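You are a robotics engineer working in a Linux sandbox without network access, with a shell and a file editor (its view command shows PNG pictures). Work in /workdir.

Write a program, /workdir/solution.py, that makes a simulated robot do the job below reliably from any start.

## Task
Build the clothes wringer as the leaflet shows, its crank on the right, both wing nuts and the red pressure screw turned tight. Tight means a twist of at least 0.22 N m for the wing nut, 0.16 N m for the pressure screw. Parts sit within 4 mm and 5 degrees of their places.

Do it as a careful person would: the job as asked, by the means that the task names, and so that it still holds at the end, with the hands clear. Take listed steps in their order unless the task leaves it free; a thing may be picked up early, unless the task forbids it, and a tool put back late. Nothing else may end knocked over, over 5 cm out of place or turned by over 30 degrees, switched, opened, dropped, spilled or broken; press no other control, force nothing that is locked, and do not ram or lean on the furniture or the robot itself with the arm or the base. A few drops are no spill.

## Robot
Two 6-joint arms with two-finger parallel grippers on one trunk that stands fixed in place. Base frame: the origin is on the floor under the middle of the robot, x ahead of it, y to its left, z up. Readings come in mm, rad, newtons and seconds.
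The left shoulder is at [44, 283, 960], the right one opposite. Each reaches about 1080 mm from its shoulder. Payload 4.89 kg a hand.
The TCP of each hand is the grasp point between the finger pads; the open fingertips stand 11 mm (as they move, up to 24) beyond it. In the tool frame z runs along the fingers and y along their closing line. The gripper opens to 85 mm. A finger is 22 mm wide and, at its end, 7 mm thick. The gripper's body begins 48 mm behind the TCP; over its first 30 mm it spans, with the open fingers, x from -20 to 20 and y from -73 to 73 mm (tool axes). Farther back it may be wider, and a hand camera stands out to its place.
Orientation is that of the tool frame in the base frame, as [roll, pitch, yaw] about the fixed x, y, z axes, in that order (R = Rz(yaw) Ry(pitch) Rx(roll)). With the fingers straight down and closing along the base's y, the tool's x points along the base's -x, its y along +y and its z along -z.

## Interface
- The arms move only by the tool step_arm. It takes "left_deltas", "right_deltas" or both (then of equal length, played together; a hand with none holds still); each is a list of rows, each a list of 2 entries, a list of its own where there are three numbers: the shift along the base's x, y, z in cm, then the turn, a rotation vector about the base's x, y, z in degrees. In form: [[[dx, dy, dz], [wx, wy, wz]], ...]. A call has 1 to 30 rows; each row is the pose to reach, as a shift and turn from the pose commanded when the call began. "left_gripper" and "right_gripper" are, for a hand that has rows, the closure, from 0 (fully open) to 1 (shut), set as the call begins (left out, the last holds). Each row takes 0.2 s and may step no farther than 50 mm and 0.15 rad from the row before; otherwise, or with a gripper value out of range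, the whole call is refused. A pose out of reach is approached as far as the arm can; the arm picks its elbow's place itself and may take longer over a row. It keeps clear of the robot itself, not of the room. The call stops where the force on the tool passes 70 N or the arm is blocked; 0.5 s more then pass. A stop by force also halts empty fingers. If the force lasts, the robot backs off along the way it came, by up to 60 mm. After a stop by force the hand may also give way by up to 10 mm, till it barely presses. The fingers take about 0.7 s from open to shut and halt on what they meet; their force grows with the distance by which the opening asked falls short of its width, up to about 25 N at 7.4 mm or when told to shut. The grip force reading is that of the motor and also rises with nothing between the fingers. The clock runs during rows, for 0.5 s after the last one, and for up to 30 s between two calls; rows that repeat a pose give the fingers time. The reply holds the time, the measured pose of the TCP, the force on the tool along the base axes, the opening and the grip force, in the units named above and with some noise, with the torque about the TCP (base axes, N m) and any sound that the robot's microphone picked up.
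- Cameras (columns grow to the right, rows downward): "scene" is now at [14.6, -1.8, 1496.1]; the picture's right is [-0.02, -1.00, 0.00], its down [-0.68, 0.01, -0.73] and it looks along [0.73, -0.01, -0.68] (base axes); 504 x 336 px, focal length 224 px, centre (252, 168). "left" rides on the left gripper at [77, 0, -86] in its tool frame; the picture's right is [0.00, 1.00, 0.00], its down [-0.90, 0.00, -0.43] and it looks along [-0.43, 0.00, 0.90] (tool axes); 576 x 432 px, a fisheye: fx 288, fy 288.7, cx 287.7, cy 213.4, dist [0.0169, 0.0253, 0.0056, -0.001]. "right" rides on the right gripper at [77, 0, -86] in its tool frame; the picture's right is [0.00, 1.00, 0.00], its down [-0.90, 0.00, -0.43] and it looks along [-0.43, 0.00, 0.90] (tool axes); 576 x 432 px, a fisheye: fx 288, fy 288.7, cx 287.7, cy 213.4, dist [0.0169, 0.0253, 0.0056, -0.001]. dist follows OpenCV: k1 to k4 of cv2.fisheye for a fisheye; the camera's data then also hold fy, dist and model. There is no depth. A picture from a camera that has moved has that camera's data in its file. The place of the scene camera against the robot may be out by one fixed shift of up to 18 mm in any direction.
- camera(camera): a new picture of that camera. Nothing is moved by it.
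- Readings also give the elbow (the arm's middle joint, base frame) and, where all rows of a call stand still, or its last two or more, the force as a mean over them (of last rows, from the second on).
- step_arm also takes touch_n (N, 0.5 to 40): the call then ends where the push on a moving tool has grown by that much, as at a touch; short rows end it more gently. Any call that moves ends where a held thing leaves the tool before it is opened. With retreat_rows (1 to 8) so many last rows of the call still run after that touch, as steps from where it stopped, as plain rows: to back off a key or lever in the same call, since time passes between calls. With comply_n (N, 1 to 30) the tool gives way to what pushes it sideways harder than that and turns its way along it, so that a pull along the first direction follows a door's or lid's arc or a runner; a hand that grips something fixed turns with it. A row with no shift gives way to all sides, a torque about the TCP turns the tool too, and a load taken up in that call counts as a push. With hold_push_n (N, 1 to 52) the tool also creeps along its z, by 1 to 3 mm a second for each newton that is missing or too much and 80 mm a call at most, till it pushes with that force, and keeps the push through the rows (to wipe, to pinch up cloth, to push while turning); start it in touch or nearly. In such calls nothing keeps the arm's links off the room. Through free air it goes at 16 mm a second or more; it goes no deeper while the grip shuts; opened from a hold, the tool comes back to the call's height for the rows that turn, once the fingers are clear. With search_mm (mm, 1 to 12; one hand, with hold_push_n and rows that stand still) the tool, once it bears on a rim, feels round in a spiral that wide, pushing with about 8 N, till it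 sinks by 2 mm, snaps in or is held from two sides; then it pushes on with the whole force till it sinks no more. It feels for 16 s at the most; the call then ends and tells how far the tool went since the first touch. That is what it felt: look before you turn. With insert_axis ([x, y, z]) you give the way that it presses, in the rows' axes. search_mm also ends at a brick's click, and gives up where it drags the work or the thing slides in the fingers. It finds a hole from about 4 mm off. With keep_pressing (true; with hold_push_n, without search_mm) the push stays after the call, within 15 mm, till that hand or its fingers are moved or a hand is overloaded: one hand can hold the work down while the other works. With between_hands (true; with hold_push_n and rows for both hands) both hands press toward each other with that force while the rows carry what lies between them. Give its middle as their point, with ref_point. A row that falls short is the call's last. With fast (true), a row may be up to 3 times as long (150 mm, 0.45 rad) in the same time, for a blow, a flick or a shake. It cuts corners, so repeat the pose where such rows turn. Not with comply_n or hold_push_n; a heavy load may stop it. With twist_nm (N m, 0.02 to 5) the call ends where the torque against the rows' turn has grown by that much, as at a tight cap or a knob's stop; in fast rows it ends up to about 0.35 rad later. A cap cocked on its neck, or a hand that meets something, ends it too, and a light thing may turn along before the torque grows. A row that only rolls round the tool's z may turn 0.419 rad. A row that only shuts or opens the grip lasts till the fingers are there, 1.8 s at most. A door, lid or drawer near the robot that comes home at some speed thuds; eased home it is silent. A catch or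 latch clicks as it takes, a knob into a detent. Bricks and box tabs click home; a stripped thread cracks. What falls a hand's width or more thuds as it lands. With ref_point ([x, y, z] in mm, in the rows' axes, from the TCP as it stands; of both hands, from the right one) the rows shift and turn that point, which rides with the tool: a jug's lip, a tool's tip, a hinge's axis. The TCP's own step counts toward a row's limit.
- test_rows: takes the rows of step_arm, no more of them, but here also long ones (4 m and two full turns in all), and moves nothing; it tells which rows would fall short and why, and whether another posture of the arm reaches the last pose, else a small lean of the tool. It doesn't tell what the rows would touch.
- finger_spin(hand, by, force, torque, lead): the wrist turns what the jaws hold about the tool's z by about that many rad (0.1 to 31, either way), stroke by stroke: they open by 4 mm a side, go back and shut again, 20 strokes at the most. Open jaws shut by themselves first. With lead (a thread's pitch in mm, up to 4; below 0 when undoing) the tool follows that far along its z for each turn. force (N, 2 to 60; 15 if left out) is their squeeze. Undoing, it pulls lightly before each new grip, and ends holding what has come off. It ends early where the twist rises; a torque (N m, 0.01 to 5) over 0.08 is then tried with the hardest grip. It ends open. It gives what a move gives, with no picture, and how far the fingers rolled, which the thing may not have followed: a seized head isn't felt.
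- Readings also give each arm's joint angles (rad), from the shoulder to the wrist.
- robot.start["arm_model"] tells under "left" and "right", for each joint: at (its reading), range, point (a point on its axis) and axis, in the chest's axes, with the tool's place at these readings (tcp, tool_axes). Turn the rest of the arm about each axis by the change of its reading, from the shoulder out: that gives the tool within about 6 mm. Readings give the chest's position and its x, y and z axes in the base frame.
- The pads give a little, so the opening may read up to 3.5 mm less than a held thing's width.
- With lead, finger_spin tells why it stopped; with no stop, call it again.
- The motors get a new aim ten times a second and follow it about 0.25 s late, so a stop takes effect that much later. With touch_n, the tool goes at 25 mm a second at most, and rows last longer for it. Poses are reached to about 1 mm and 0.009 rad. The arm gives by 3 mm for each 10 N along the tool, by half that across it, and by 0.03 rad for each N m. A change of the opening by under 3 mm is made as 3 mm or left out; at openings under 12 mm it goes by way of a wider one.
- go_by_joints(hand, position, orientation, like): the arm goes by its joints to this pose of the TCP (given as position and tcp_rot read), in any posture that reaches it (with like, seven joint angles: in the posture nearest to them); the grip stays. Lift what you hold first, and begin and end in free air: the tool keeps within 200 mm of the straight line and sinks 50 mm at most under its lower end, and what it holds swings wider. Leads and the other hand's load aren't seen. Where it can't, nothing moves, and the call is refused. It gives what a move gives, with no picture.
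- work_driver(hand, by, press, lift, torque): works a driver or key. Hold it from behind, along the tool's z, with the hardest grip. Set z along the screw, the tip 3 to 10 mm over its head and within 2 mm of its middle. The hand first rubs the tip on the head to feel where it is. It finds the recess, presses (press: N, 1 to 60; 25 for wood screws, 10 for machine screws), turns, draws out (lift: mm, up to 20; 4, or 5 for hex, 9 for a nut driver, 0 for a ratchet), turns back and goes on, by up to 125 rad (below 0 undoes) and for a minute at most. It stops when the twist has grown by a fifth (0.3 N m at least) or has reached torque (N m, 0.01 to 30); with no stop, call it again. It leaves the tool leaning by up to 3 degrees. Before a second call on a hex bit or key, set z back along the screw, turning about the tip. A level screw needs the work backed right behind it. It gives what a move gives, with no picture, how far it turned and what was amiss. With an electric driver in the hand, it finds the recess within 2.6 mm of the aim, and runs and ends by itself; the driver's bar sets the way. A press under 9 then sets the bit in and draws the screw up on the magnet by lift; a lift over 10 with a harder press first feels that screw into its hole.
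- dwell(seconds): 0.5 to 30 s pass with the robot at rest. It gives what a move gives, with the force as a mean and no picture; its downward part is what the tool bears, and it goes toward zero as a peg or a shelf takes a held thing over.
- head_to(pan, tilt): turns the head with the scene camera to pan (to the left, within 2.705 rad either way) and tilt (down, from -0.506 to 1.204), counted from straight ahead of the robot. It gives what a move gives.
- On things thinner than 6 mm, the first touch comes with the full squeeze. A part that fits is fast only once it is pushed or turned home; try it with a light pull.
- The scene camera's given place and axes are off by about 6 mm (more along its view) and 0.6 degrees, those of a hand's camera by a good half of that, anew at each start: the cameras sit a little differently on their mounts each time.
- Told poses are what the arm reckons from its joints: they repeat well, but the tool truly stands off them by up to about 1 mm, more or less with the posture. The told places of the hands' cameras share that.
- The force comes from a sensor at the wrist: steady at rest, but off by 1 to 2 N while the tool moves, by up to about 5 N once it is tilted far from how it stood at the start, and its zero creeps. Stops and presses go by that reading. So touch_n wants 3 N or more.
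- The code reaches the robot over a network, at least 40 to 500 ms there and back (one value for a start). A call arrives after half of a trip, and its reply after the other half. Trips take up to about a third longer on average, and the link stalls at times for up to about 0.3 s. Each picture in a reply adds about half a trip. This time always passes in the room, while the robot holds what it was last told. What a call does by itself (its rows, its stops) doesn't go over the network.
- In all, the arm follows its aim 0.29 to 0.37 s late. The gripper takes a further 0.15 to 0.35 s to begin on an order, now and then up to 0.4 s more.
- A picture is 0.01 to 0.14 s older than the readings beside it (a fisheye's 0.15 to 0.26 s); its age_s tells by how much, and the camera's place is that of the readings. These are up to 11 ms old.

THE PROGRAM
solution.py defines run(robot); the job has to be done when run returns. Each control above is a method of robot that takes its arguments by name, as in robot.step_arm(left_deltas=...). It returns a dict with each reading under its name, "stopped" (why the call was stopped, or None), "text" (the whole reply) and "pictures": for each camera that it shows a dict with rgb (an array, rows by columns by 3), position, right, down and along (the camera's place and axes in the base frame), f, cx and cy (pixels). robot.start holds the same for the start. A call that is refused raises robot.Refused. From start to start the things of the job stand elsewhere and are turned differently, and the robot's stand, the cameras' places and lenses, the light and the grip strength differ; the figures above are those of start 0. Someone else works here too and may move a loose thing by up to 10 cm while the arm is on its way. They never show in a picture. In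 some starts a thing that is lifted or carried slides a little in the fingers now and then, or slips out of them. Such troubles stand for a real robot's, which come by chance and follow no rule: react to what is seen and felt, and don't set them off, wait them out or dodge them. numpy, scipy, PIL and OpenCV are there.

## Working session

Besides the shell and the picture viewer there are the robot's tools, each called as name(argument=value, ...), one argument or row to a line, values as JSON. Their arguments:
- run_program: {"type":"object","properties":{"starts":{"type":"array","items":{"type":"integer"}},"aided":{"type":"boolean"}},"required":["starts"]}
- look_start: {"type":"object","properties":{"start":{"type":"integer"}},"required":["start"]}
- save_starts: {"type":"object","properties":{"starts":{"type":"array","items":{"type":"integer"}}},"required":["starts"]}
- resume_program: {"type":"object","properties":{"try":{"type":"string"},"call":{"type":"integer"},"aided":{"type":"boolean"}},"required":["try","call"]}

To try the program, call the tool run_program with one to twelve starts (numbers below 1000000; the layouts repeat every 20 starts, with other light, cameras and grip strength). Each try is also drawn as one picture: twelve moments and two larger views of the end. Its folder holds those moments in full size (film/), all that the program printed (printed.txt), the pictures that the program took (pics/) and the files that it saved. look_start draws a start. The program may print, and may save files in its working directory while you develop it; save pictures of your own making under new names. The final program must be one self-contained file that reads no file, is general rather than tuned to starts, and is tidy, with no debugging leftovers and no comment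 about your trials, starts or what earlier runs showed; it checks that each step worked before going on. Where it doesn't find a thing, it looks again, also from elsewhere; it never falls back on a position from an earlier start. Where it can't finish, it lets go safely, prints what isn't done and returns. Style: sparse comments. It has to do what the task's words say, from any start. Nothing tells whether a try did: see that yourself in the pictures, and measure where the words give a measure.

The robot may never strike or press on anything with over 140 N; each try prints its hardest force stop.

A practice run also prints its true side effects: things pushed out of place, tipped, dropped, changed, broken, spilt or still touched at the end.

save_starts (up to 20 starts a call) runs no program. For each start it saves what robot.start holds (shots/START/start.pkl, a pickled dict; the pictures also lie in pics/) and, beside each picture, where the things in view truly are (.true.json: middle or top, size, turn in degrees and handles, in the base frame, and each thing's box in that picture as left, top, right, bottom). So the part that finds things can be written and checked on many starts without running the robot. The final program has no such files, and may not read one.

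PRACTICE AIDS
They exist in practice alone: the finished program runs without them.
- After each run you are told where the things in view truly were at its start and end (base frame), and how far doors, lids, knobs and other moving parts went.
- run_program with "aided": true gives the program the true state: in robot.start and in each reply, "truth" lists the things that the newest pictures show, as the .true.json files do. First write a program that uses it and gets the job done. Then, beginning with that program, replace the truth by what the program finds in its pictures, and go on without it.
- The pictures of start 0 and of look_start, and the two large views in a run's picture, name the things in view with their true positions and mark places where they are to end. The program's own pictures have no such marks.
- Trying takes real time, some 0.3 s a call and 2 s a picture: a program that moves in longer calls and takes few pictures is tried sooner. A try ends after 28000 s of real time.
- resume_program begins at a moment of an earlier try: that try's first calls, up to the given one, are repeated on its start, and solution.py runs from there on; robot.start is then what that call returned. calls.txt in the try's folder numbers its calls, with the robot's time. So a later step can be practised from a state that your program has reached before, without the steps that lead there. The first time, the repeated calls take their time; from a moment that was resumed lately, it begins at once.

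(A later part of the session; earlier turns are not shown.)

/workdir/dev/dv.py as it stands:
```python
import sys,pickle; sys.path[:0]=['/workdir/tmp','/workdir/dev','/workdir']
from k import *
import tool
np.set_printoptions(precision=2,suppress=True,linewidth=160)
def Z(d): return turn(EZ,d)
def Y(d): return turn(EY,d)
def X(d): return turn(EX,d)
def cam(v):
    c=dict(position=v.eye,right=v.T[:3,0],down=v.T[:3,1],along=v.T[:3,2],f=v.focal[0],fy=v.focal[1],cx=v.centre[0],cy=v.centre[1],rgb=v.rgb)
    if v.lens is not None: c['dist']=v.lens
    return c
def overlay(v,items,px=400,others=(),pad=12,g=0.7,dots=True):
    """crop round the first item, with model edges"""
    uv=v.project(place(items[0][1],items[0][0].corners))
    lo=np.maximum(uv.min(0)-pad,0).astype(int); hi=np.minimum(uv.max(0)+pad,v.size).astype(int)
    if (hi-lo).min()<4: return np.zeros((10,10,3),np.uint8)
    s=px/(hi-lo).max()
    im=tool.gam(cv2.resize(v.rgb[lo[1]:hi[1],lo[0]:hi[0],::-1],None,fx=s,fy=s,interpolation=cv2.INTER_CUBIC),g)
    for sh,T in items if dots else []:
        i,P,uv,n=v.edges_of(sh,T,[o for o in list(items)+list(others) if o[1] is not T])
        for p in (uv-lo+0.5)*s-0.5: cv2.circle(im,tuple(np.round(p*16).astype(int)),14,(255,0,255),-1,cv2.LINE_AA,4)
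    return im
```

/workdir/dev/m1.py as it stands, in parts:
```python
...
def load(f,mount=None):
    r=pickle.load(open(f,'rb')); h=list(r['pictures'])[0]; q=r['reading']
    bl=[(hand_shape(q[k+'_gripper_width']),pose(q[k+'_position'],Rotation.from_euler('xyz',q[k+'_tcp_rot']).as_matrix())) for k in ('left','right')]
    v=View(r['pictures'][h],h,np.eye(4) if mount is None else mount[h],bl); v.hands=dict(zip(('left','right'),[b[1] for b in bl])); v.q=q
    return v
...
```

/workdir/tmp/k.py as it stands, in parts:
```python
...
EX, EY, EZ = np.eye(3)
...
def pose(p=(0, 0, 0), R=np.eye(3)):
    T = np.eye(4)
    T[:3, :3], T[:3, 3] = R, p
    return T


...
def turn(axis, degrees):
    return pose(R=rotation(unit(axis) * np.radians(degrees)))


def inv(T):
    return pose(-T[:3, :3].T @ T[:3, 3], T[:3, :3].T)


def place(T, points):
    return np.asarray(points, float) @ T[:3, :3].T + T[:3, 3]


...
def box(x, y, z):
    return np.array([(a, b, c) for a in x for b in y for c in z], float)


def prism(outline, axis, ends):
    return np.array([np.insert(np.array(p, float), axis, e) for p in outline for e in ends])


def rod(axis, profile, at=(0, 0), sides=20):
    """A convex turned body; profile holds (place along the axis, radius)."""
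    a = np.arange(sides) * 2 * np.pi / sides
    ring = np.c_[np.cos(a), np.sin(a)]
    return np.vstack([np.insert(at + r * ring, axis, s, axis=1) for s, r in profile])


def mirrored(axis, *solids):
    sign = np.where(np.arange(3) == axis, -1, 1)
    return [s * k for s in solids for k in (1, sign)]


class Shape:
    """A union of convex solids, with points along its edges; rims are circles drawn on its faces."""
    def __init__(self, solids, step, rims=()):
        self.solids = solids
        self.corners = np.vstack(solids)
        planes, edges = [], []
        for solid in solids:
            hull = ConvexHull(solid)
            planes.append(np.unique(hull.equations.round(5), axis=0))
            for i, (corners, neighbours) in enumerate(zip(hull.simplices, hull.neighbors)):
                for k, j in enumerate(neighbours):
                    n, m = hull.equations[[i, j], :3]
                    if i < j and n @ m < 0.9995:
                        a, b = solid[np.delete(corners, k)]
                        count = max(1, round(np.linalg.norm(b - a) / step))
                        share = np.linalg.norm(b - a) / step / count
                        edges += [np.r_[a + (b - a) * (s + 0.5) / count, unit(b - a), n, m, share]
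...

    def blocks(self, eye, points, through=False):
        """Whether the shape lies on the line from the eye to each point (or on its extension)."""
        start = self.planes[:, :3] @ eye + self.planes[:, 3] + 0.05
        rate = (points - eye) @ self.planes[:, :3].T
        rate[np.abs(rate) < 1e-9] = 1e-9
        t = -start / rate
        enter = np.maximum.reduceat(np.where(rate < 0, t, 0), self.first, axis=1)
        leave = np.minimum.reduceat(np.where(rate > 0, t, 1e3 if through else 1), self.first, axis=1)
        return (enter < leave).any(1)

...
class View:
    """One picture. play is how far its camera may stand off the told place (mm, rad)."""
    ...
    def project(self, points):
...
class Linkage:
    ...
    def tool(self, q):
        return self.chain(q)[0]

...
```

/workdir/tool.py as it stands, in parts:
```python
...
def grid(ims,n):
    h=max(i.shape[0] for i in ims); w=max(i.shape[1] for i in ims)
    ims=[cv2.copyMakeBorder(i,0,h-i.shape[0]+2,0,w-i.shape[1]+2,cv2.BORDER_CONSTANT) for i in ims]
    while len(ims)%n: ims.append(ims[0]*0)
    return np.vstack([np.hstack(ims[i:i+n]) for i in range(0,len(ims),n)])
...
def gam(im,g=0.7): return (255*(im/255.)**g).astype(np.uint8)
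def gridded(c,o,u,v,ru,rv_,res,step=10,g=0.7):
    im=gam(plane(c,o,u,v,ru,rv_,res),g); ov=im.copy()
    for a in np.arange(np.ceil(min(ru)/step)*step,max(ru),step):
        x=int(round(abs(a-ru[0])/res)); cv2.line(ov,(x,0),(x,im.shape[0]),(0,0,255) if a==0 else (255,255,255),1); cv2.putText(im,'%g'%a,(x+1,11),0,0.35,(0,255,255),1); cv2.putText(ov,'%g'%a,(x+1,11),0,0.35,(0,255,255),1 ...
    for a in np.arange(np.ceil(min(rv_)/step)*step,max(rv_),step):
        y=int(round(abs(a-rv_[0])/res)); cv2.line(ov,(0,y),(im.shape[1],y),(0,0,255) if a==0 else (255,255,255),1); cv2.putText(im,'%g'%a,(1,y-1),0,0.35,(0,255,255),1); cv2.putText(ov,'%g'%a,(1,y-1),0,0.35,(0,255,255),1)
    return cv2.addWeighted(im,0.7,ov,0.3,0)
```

View /workdir/tmp/a.png

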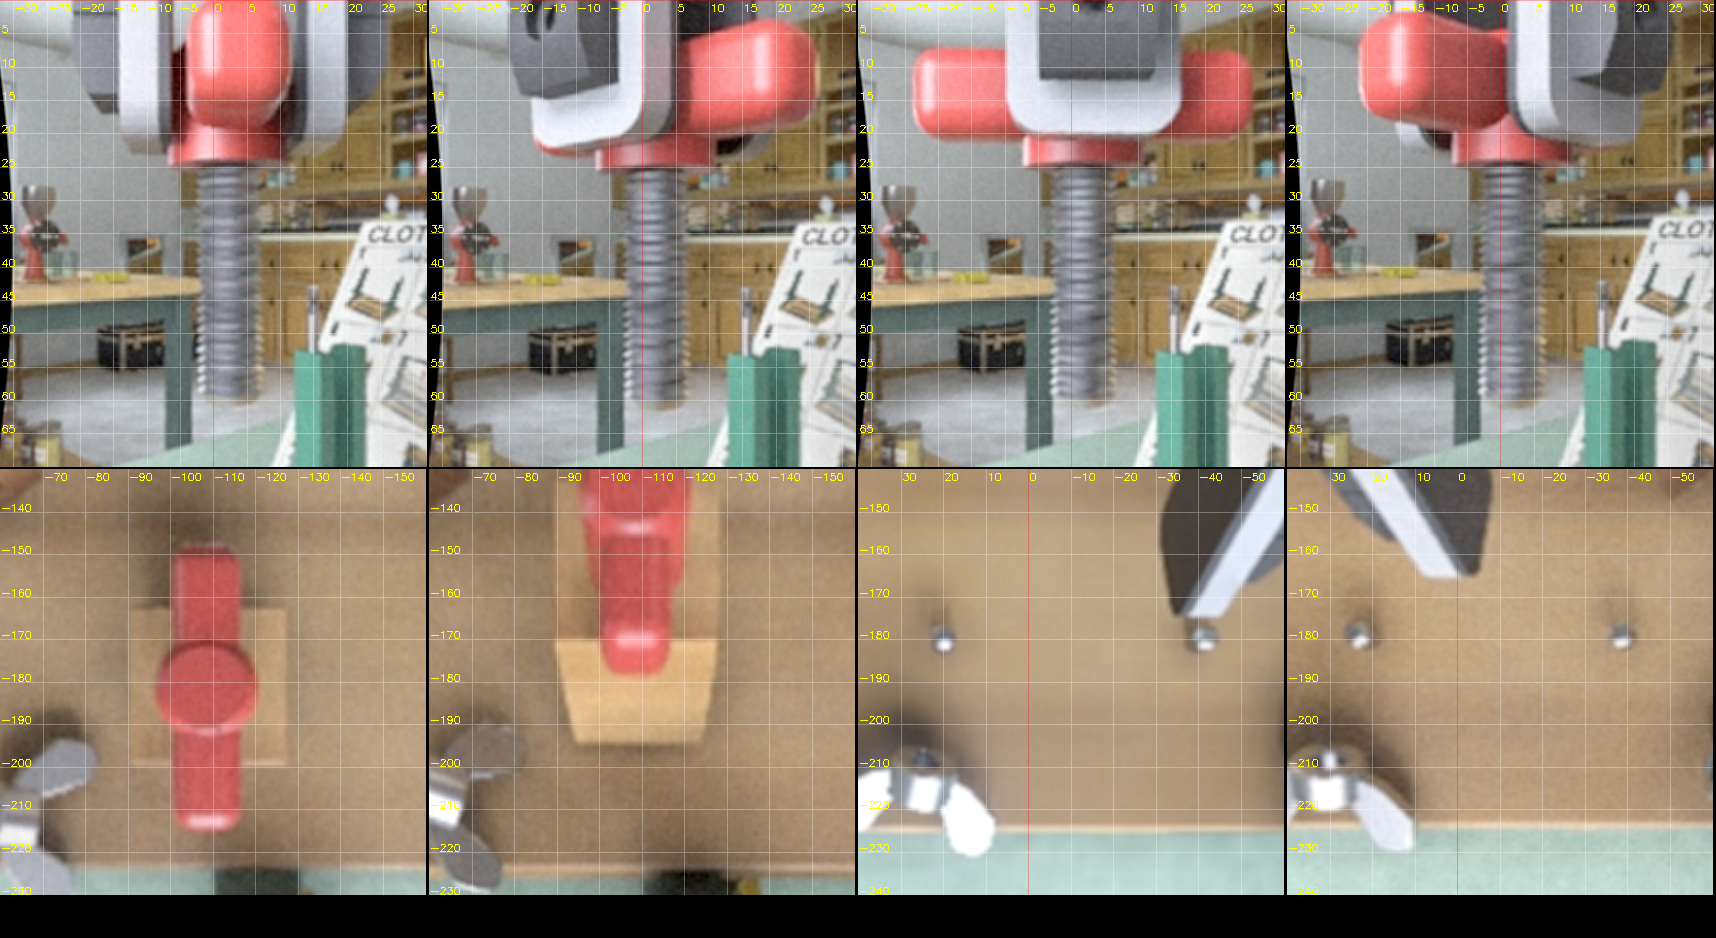

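```bash
cd /workdir && export OMP_NUM_THREADS=1; cat > dev/t1.py <<'E'
from m1 import *
M=pickle.load(open('tmp/m3.pkl','rb')); M=M[0] if isinstance(M,tuple) else M
ims=[]
F=np.array([789,12,749.])
for n,z,rx,ry in (('l2',0,(-240,120),(130,400)),('l4',7,(-240,120),(130,400)),('l5',0,(-240,120),(130,400)),('r0',0,(-240,120),(-400,-130)),('r4',7,(-240,120),(-400,-130)),('r1',0,(-240,120),(-400,-130))):
    v=load(f'runs/005_start9/{n}.pkl',M); print(n,v.eye-F)
    ims.append(tool.gridded(cam(v),F+[0,0,z],EY,EX,ry[::-1],rx[::-1],0.5,20,0.7))
cv2.imwrite('tmp/a.png',tool.grid(ims,3))
E
python3 dev/t1.py
```

```text
l2 [-86.64 277.23 222.48]
l4 [-88.15 214.13 217.58]
l5 [-87.34 384.22 185.02]
r0 [ -57.3  -233.66  242.95]
r4 [-147.71 -339.56  218.65]
r1 [ -56.9  -418.44  205.68]
```

View /workdir/tmp/a.png

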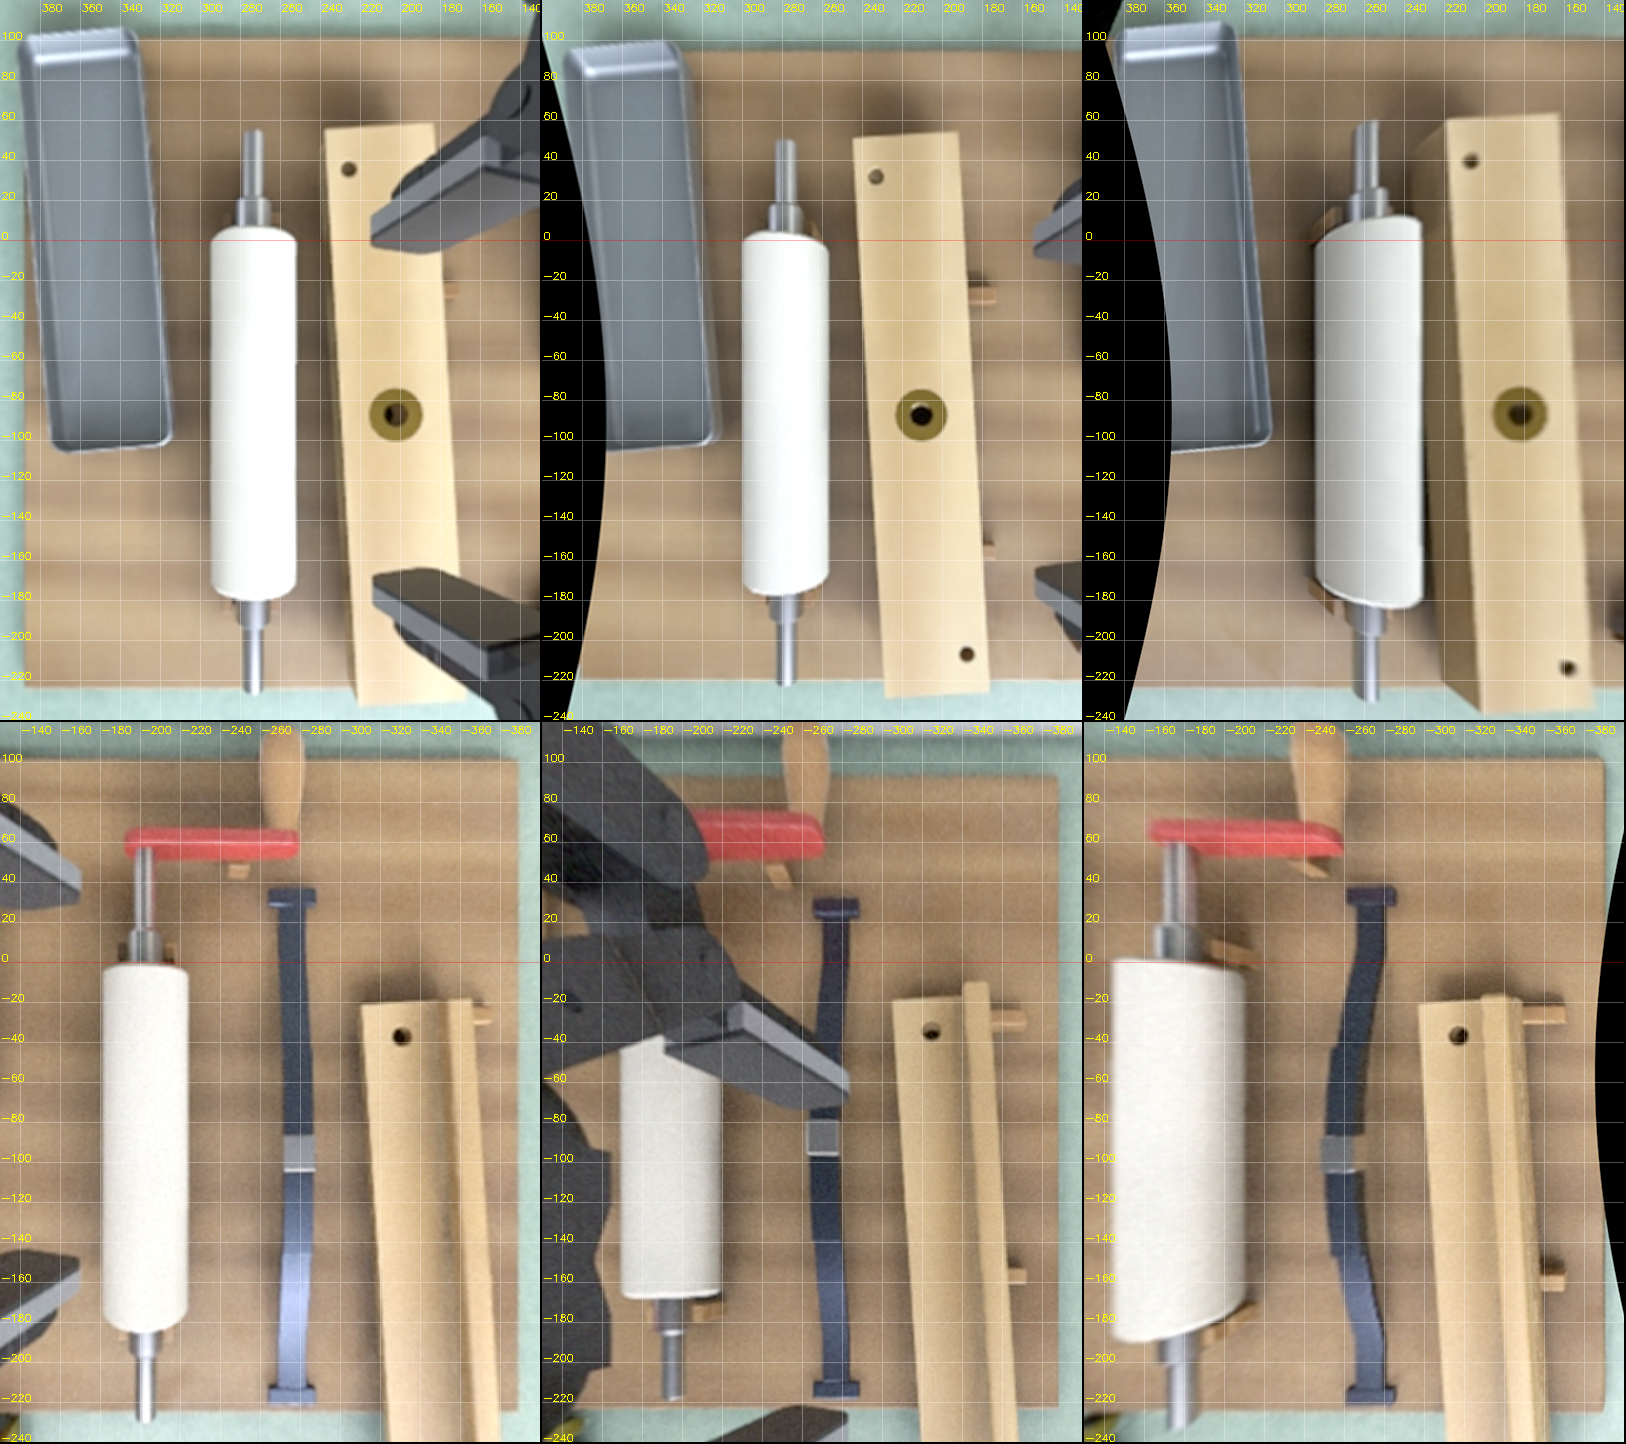

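```bash
cd /workdir && ls runs/007_start2/film runs/007_start2/pics; export OMP_NUM_THREADS=1; python3 -c "
import cv2,glob,tool
fs=sorted(glob.glob('runs/007_start2/film/*'))
ims=[cv2.imread(f) for f in fs]; print([i.shape for i in ims])
cv2.imwrite('tmp/a.png',tool.grid([cv2.resize(i[int(i.shape[0]*.2):int(i.shape[0]*.75),int(i.shape[1]*.15):int(i.shape[1]*.65)],(640,470),interpolation=cv2.INTER_CUBIC) for i in ims[7:11]],2))"
```

```text
runs/007_start2/film:
00_0s.png
01_10s.png
02_21s.png
03_34s.png
04_47s.png
05_60s.png
06_72s.png
07_82s.png
08_98s.png
09_109s.png
10_122s.png
11_135s.png

runs/007_start2/pics:
000_left.json
000_left.png
000_right.json
000_right.png
000_scene.json
000_scene.png
005_left.json
005_left.png
009_left.json
009_left.png
013_left.json
013_left.png
017_left.json
017_left.png
020_left.json
020_left.png
031_left.json
031_left.png
034_left.json
034_left.png
037_left.json
037_left.png
039_left.json
039_left.png
041_left.json
041_left.png
044_left.json
044_left.png
047_left.json
047_left.png
051_left.json
051_left.png
055_left.json
055_left.png
064_left.json
064_left.png
069_left.json
069_left.png
071_left.json
071_left.png
095_left.json
095_left.png
[(400, 640, 3), (400, 640, 3), (400, 640, 3), (400, 640, 3), (400, 640, 3), (400, 640, 3), (400, 640, 3), (400, 640, 3), (400, 640, 3), (400, 640, 3), (400, 640, 3), (400, 640, 3)]
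```

View /workdir/tmp/a.png

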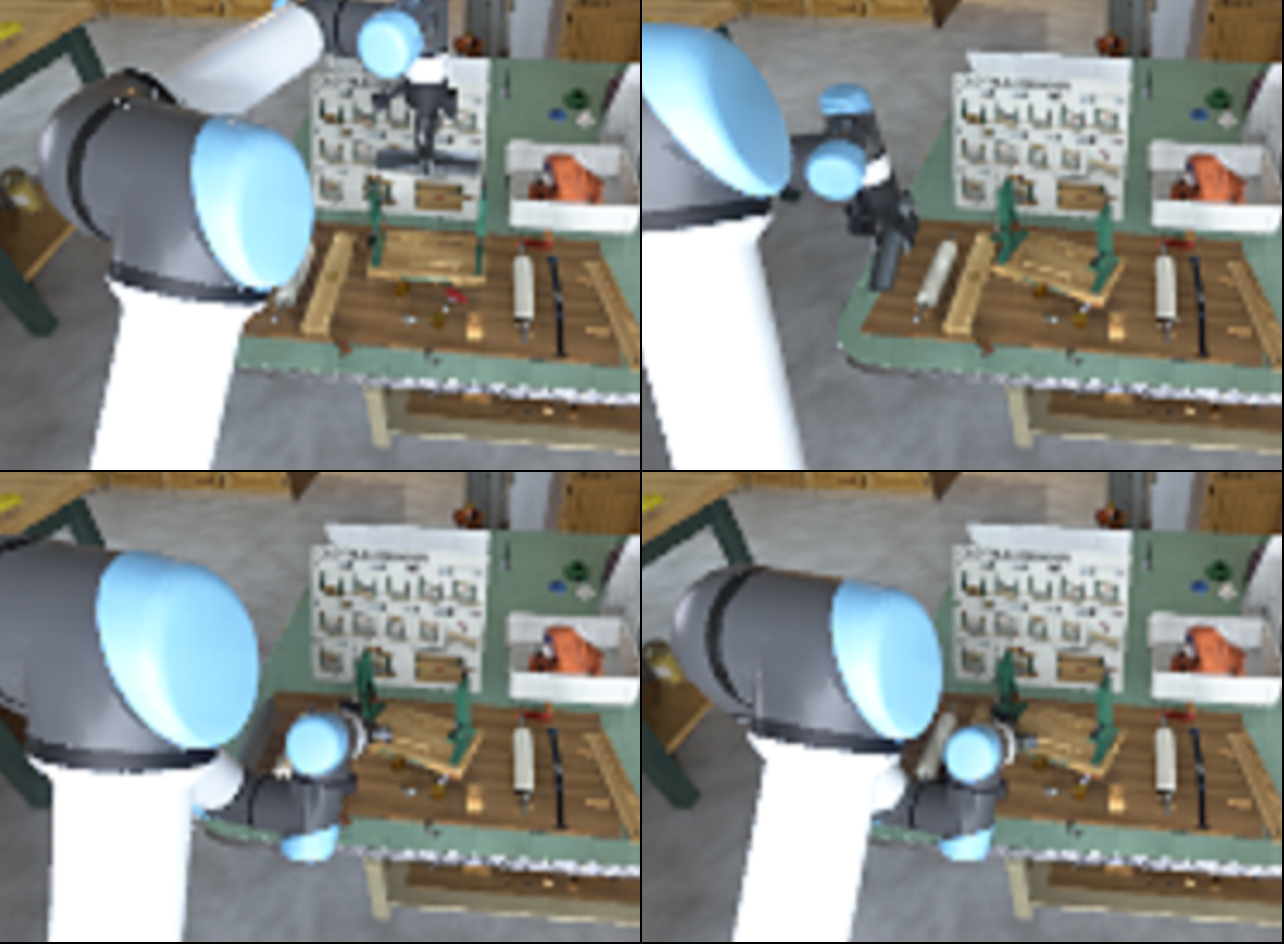

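```bash
cd /workdir
python3 - <<'E'
s=open('/workdir/src/a_geom.py').read()
s=s.replace('''import cv2
import numpy''','''import copy
import itertools
from functools import cached_property, lru_cache

import cv2
import numpy''')
s=s.replace('''def inv(T):
''','''def rx(degrees):
    return turn(EX, degrees)


def ry(degrees):
    return turn(EY, degrees)


def rz(degrees):
    return turn(EZ, degrees)


def inv(T):
''')
s=s.replace('''        self.solids = solids
        self.corners = np.vstack(solids)
''','''        self.corners = np.vstack(solids)
        self.low, self.high = np.array([s.min(0) for s in solids]), np.array([s.max(0) for s in solids])
        self.middle = (self.low.min(0) + self.high.max(0)) / 2
        self.half = (self.high.max(0) - self.low.min(0)) / 2
''')
s=s.replace('''    def blocks(self''','''    def gap(self, points):
        """As distance, but exact at the corners of boxes."""
        d = np.maximum.reduceat(points @ self.planes[:, :3].T + self.planes[:, 3], self.first, axis=1)
        beyond = np.maximum(np.maximum(self.low - points[:, None], points[:, None] - self.high), 0)
        return np.where(d > 0, np.maximum(d, np.sqrt((beyond * beyond).sum(2))), d).min(1)

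    @cached_property
    def spheres(self):
        step = 4 + self.half.max() / 25
        axes = [np.linspace(-h + step / 3, h - step / 3, int(2 * h / step) + 1) for h in self.half]
        points = self.middle + box(*axes)
        points = points[self.gap(points) < step / 3]
        return np.c_[points, np.full(len(points), step / 2)]

    def blocks(self''')
open('/workdir/src/a_geom.py','w').write(s)
E
cat > src/b_shapes.py <<'E'


# ---------------------------------------------------------------- the wringer, its parts and the hand
# Frame axes: origin under the middle of the base, x away from the robot, y to the left.
# Long parts lie along their own x; a bearing's x is its axle, a nut's or screw's x runs through its wings.

POST_Y, POST_TOP, STUD_X, STUD_TOP, PEG_X, PEG_TOP, SLOT_FLOOR = 110, 178, 14, 212, -42, 112, 70
BOARD_THICKNESS, BOARD_FRONT = 9, -225


def frame_shape():
    faces = (POST_Y - 8, POST_Y + 8)
    prong = prism([(8, SLOT_FLOOR), (19.3, SLOT_FLOOR), (19.3, POST_TOP), (10, POST_TOP), (8, 174)], 1, faces)
    post = [prism([(-56, 20), (56, 20), (56, 25.5), (19.3, 50), (-19.3, 50), (-56, 25.5)], 1, faces),
            box((-19.3, 19.3), faces, (50, SLOT_FLOOR)), *mirrored(0, prong),
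            prism([(-19.3, 64), (-19.3, 94), (-66.5, 94), (-66.5, 88)], 1, faces),
            rod(2, [(94, 4), (PEG_TOP - 2, 4), (PEG_TOP, 2.5)], (PEG_X, POST_Y), 12)]
    studs = [rod(2, [(POST_TOP, 3), (STUD_TOP - 2, 3), (STUD_TOP, 2)], (-s * STUD_X, s * POST_Y), 12) for s in (1, -1)]
    ribs = mirrored(0, box((31, 37), (-68, 68), (20, 24)))
    return Shape([box((-66, 66), (-128, 128), (0, 20)), *mirrored(1, *post), *ribs, *studs], 4)


def bearing_shape(back, groove, chamfer, mouth, half_groove, half_mouth):
    horn = [(half_groove, groove), (12.85, groove), (12.85, mouth), (half_mouth, mouth), (half_groove, chamfer)]
    flange = [box((8.8, 12.6), (-12.85, 12.85), (back, groove)), *mirrored(1, prism(horn, 0, (8.8, 12.6)))]
    walls = mirrored(1, box((-8.8, 8.8), (half_groove, 6.9), (groove, mouth)))
    return Shape([box((-8.8, 8.8), (-6.9, 6.9), (back, groove)), *walls, *mirrored(0, *flange)], 1.5)


def roller_shape(crank):
    solids = [rod(0, [(-78.2, 17), (-76.2, 19), (76.2, 19), (78.2, 17)], sides=32),
              rod(0, [(-94.5, 7.3), (94.5, 7.3)], sides=16),
              rod(0, [(-126, 4.2), (131 if crank else 126, 4.2)], sides=12)]
    if crank:
        solids += [box((131, 139), (-9, 9), (-70, 9)),
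                   rod(0, [(139, 5.5), (171, 11), (181, 10), (185, 7)], (0, -62), 16)]
    return Shape(solids, 4)


def spring_shape():
    arch = [(0, 17.2), (24, 16.1), (48, 12.7), (100, 0), (120, 0)]
    leaves = [prism([a, b, (b[0], b[1] + t), (a[0], a[1] + t)], 1, (-6.7, 6.7))
              for a, b, t in zip(arch, arch[1:], (6, 6, 3, 3))]
    return Shape(mirrored(0, *leaves, box((120, 128), (-12, 12), (0, 3)))
                 + [box((-7.5, 7.5), (-7.4, 7.4), (16, 23.5))], 3)


def bar_shape():
    holes = [(s * POST_Y, s * STUD_X, z, 3.75, up) for s in (1, -1) for z, up in ((0, -1), (20, 1))]
    return Shape([box((-128, 128), (-24, 24), (0, 20))], 4, holes + [(0, 0, 20, 12, 1), (0, 0, 20, 5.5, 1)])


def feed_shape():
    holes = [(s * POST_Y, 4.3, z, 4.7, up) for s in (1, -1) for z, up in ((0, -1), (9, 1))]
    return Shape([box((-125.5, 125.5), (-23, 22), (0, 9)), box((-125.5, 125.5), (-23, -12.3), (9, 20.5))], 4, holes)


def pan_shape():
    arc = np.radians([0, 30, 60, 90])
    outline = [(a * (x - 6 + 6 * np.cos(t)), b * (y - 6 + 6 * np.sin(t)), z)
               for x, y, z in ((98.7, 28.6, 15), (96, 26.5, 0)) for a in (1, -1) for b in (1, -1) for t in arc]
    return Shape([np.array(outline)], 4)


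def nut_shape():
    wing = [(5.5, 2.1), (7.8, 2.1), (19.1, 10.9), (18.7, 15.8), (17.75, 19.8), (12.7, 21.1), (9.7, 18.5), (5.9, 8.55)]
    return Shape([rod(2, [(0, 7.5), (8.3, 7.5)], sides=16), *mirrored(0, prism(wing, 1, (-2, 2)))], 1.5,
                 [(0, 0, 0, 3.2, -1), (0, 0, 8.3, 3.2, 1)])


def screw_shape():
    handle = [(s * x, t * y, 45.5 + u * z) for x, y, z in ((25, 4, 4), (23, 6, 4), (23, 4, 6))
              for s, t, u in itertools.product((1, -1), repeat=3)]
    return Shape([rod(2, [(0, 4.2), (1, 4.8), (35, 4.8)], sides=12), rod(2, [(35, 9), (53, 9)], sides=16),
                  np.array(handle)], 2)


def fixtures_shape():
    """The rests, cradles, block and pegs of the parts board."""
    rests = [box((x - 4, x + 4), (y - 21, y + 21), (0, 7)) for x in (-26, -155) for y in (195, -347)]
    cradles = [box((x + d - 5, x + d + 5), (y - 14, y + 14), (0, 26))
               for x, y in ((-86, 274), (-90, -205)) for d in (-86, 86)]
    pegs = [box((-182.3, -177.7), (y - 2.3, y + 2.3), (0, 8)) for y in (20, -40)]
    return Shape([*rests, *cradles, *pegs, box((40, 60), (-252, -242), (0, 15)),
                  box((-195, -165), (-125, -95), (0, 40))], 4)


FRAME = frame_shape()
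FIXTURES = fixtures_shape()
BOARD = Shape([box((BOARD_FRONT, 105), (-390, 390), (-BOARD_THICKNESS, 0))], 8)
TABLE = Shape([box((-290, 600), (-1100, 700), (-70, -BOARD_THICKNESS))], 2000)
KEEP_OUT = Shape([box((112, 600), (-1100, -60), (-10, 135)), box((175, 600), (-1100, 500), (-10, 275))], 2000)
TRUNK = Shape([box((-300, 230), (-190, 190), (0, 1700))], 2000)


def fingertip(width):
    """How far beyond the TCP the fingertips stand at this opening."""
    return np.sqrt(57.5 ** 2 - (width / 2 - 5.7) ** 2) - 33


def pads_shape(width):
    t = fingertip(width)
    outline = [(s * (5 + 6 * np.cos(a)), t - 6 + 6 * np.sin(a)) for s in (1, -1) for a in np.linspace(0, np.pi / 2, 5)]
    return Shape(mirrored(1, prism(outline + [(11, t - 37.5), (-11, t - 37.5)], 1, (width / 2, width / 2 + 6.5))), 2)


@lru_cache(None)
def hand_shape(width):
    """What a hand hides from a camera."""
    a, t = width / 2, fingertip(width)
    finger = [box((-12, 12), (a - 0.5, a + 7.5), (t - 38, t + 1)),
              prism([(a + 6, t - 6), (a + 12, t - 7), (a + 16, t - 36), (a + 6, t - 38)], 0, (-9, 9)),
              prism([(a, t - 44), (a + 8, t - 37), (a + 33, t - 45), (70, -75), (62, -95), (6, -80)], 0, (-21, 21))]
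    return Shape(mirrored(1, *finger) + [box((-22, 22), (-30, 30), (-100, -47)),
                                         rod(2, [(-300, 39), (-98, 39)], sides=8)], 2000)


def beads(a, b, radius, spacing=1.0):
    count = int(np.linalg.norm(np.subtract(a, b)) / (radius * spacing)) + 2
    return np.c_[np.linspace(a, b, count), np.full(count, radius)]


@lru_cache(None)
def hand_spheres(width):
    a, t = width / 2, fingertip(width)
    swing = np.arcsin(np.clip((a - 5.7) / 57.5, -1, 1))
    knuckle = (30.6 + 31.7 * np.cos(0.6 - swing), -83 + 31.7 * np.sin(0.6 - swing))
    finger = [beads((x, a + 3.25, t - start), (x, a + 3.25, t - 34), 3.25, 1.7)
              for x, start in ((-7.6, 5), (-2.7, 3.25), (2.7, 3.25), (7.6, 5))]
    finger += [beads((x, a + 7.5, t - 11), (x, a + 10, t - 36), 4, 1.6) for x in (-4, 4)]
    for x in (-1, 0, 1):
        finger += [beads((8 * x, a + 7, t - 44), (13 * x, 12.7, -77), 7, 1.5),
                   beads((8 * x, a + 25, t - 50), (13 * x, *knuckle), 7.5, 1.5),
                   beads((8 * x, a + 12, t - 44), (8 * x, a + 18, t - 46), 7)[1:2]]
    finger = np.vstack(finger)
    ring = [(25 * np.cos(k), 25 * np.sin(k), -113, 15) for k in np.arange(8) * np.pi / 4]
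    palm = [(x, y, z, 12) for x in (-9, 9) for y, z in ((-12, -60), (0, -59), (12, -60), (-32, -82), (32, -82))]
    camera = [(82, 0, -97, 19), (58, 0, -111, 12), (-37, 0, -92, 20), (-37, 0, -106, 20), (0, 0, -85, 24)]
    return np.vstack([finger, finger * (1, -1, 1, 1), ring, palm, camera, beads((0, 0, -135), (0, 0, -262), 41, 0.7)])
E
cat > dev/t2.py <<'E'
import sys; sys.path[:0]=['/workdir/tmp','/workdir']
from k import *
import tool,pickle
ims=[]
for k in (0,2,3,4,1):
    r=pickle.load(open(f'runs/010_start11/hand{k}.pkl','rb')); q=r['reading']; v=View(r['pictures']['right'],'right')
    T=pose(q['left_position'],Rotation.from_euler('xyz',q['left_tcp_rot']).as_matrix()); S=hand_spheres(round(q['left_gripper_width']))
    im=tool.gam(cv2.resize(v.rgb[...,::-1],None,fx=3,fy=3,interpolation=cv2.INTER_CUBIC),0.6); ov=im.copy()
    P=place(T,S[:,:3]); uv=v.project(P)*3+1; rr=S[:,3]/np.linalg.norm(P-v.eye,axis=1)*288*3
    for p,a in zip(uv,rr): cv2.circle(ov,tuple(p.astype(int)),int(a),(0,255,255),1,cv2.LINE_AA)
    im=cv2.addWeighted(im,0.5,ov,0.5,0); lo=np.maximum(uv.min(0)-60,0).astype(int); hi=(uv.max(0)+60).astype(int)
    ims.append(im[lo[1]:hi[1],lo[0]:min(hi[0],lo[0]+700)].transpose(1,0,2)[::-1].copy())
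print(len(S))
cv2.imwrite('tmp/a.png',tool.grid(ims,3))
E
cat > mk.sh <<'E'
#!/bin/sh
cd /workdir; cat src/*.py > tmp/k.py
E
chmod +x mk.sh; ./mk.sh; export OMP_NUM_THREADS=1; time python3 dev/t2.py
```

```text
189
real	0m1.147s
user	0m0.855s
sys	0m0.293s
```

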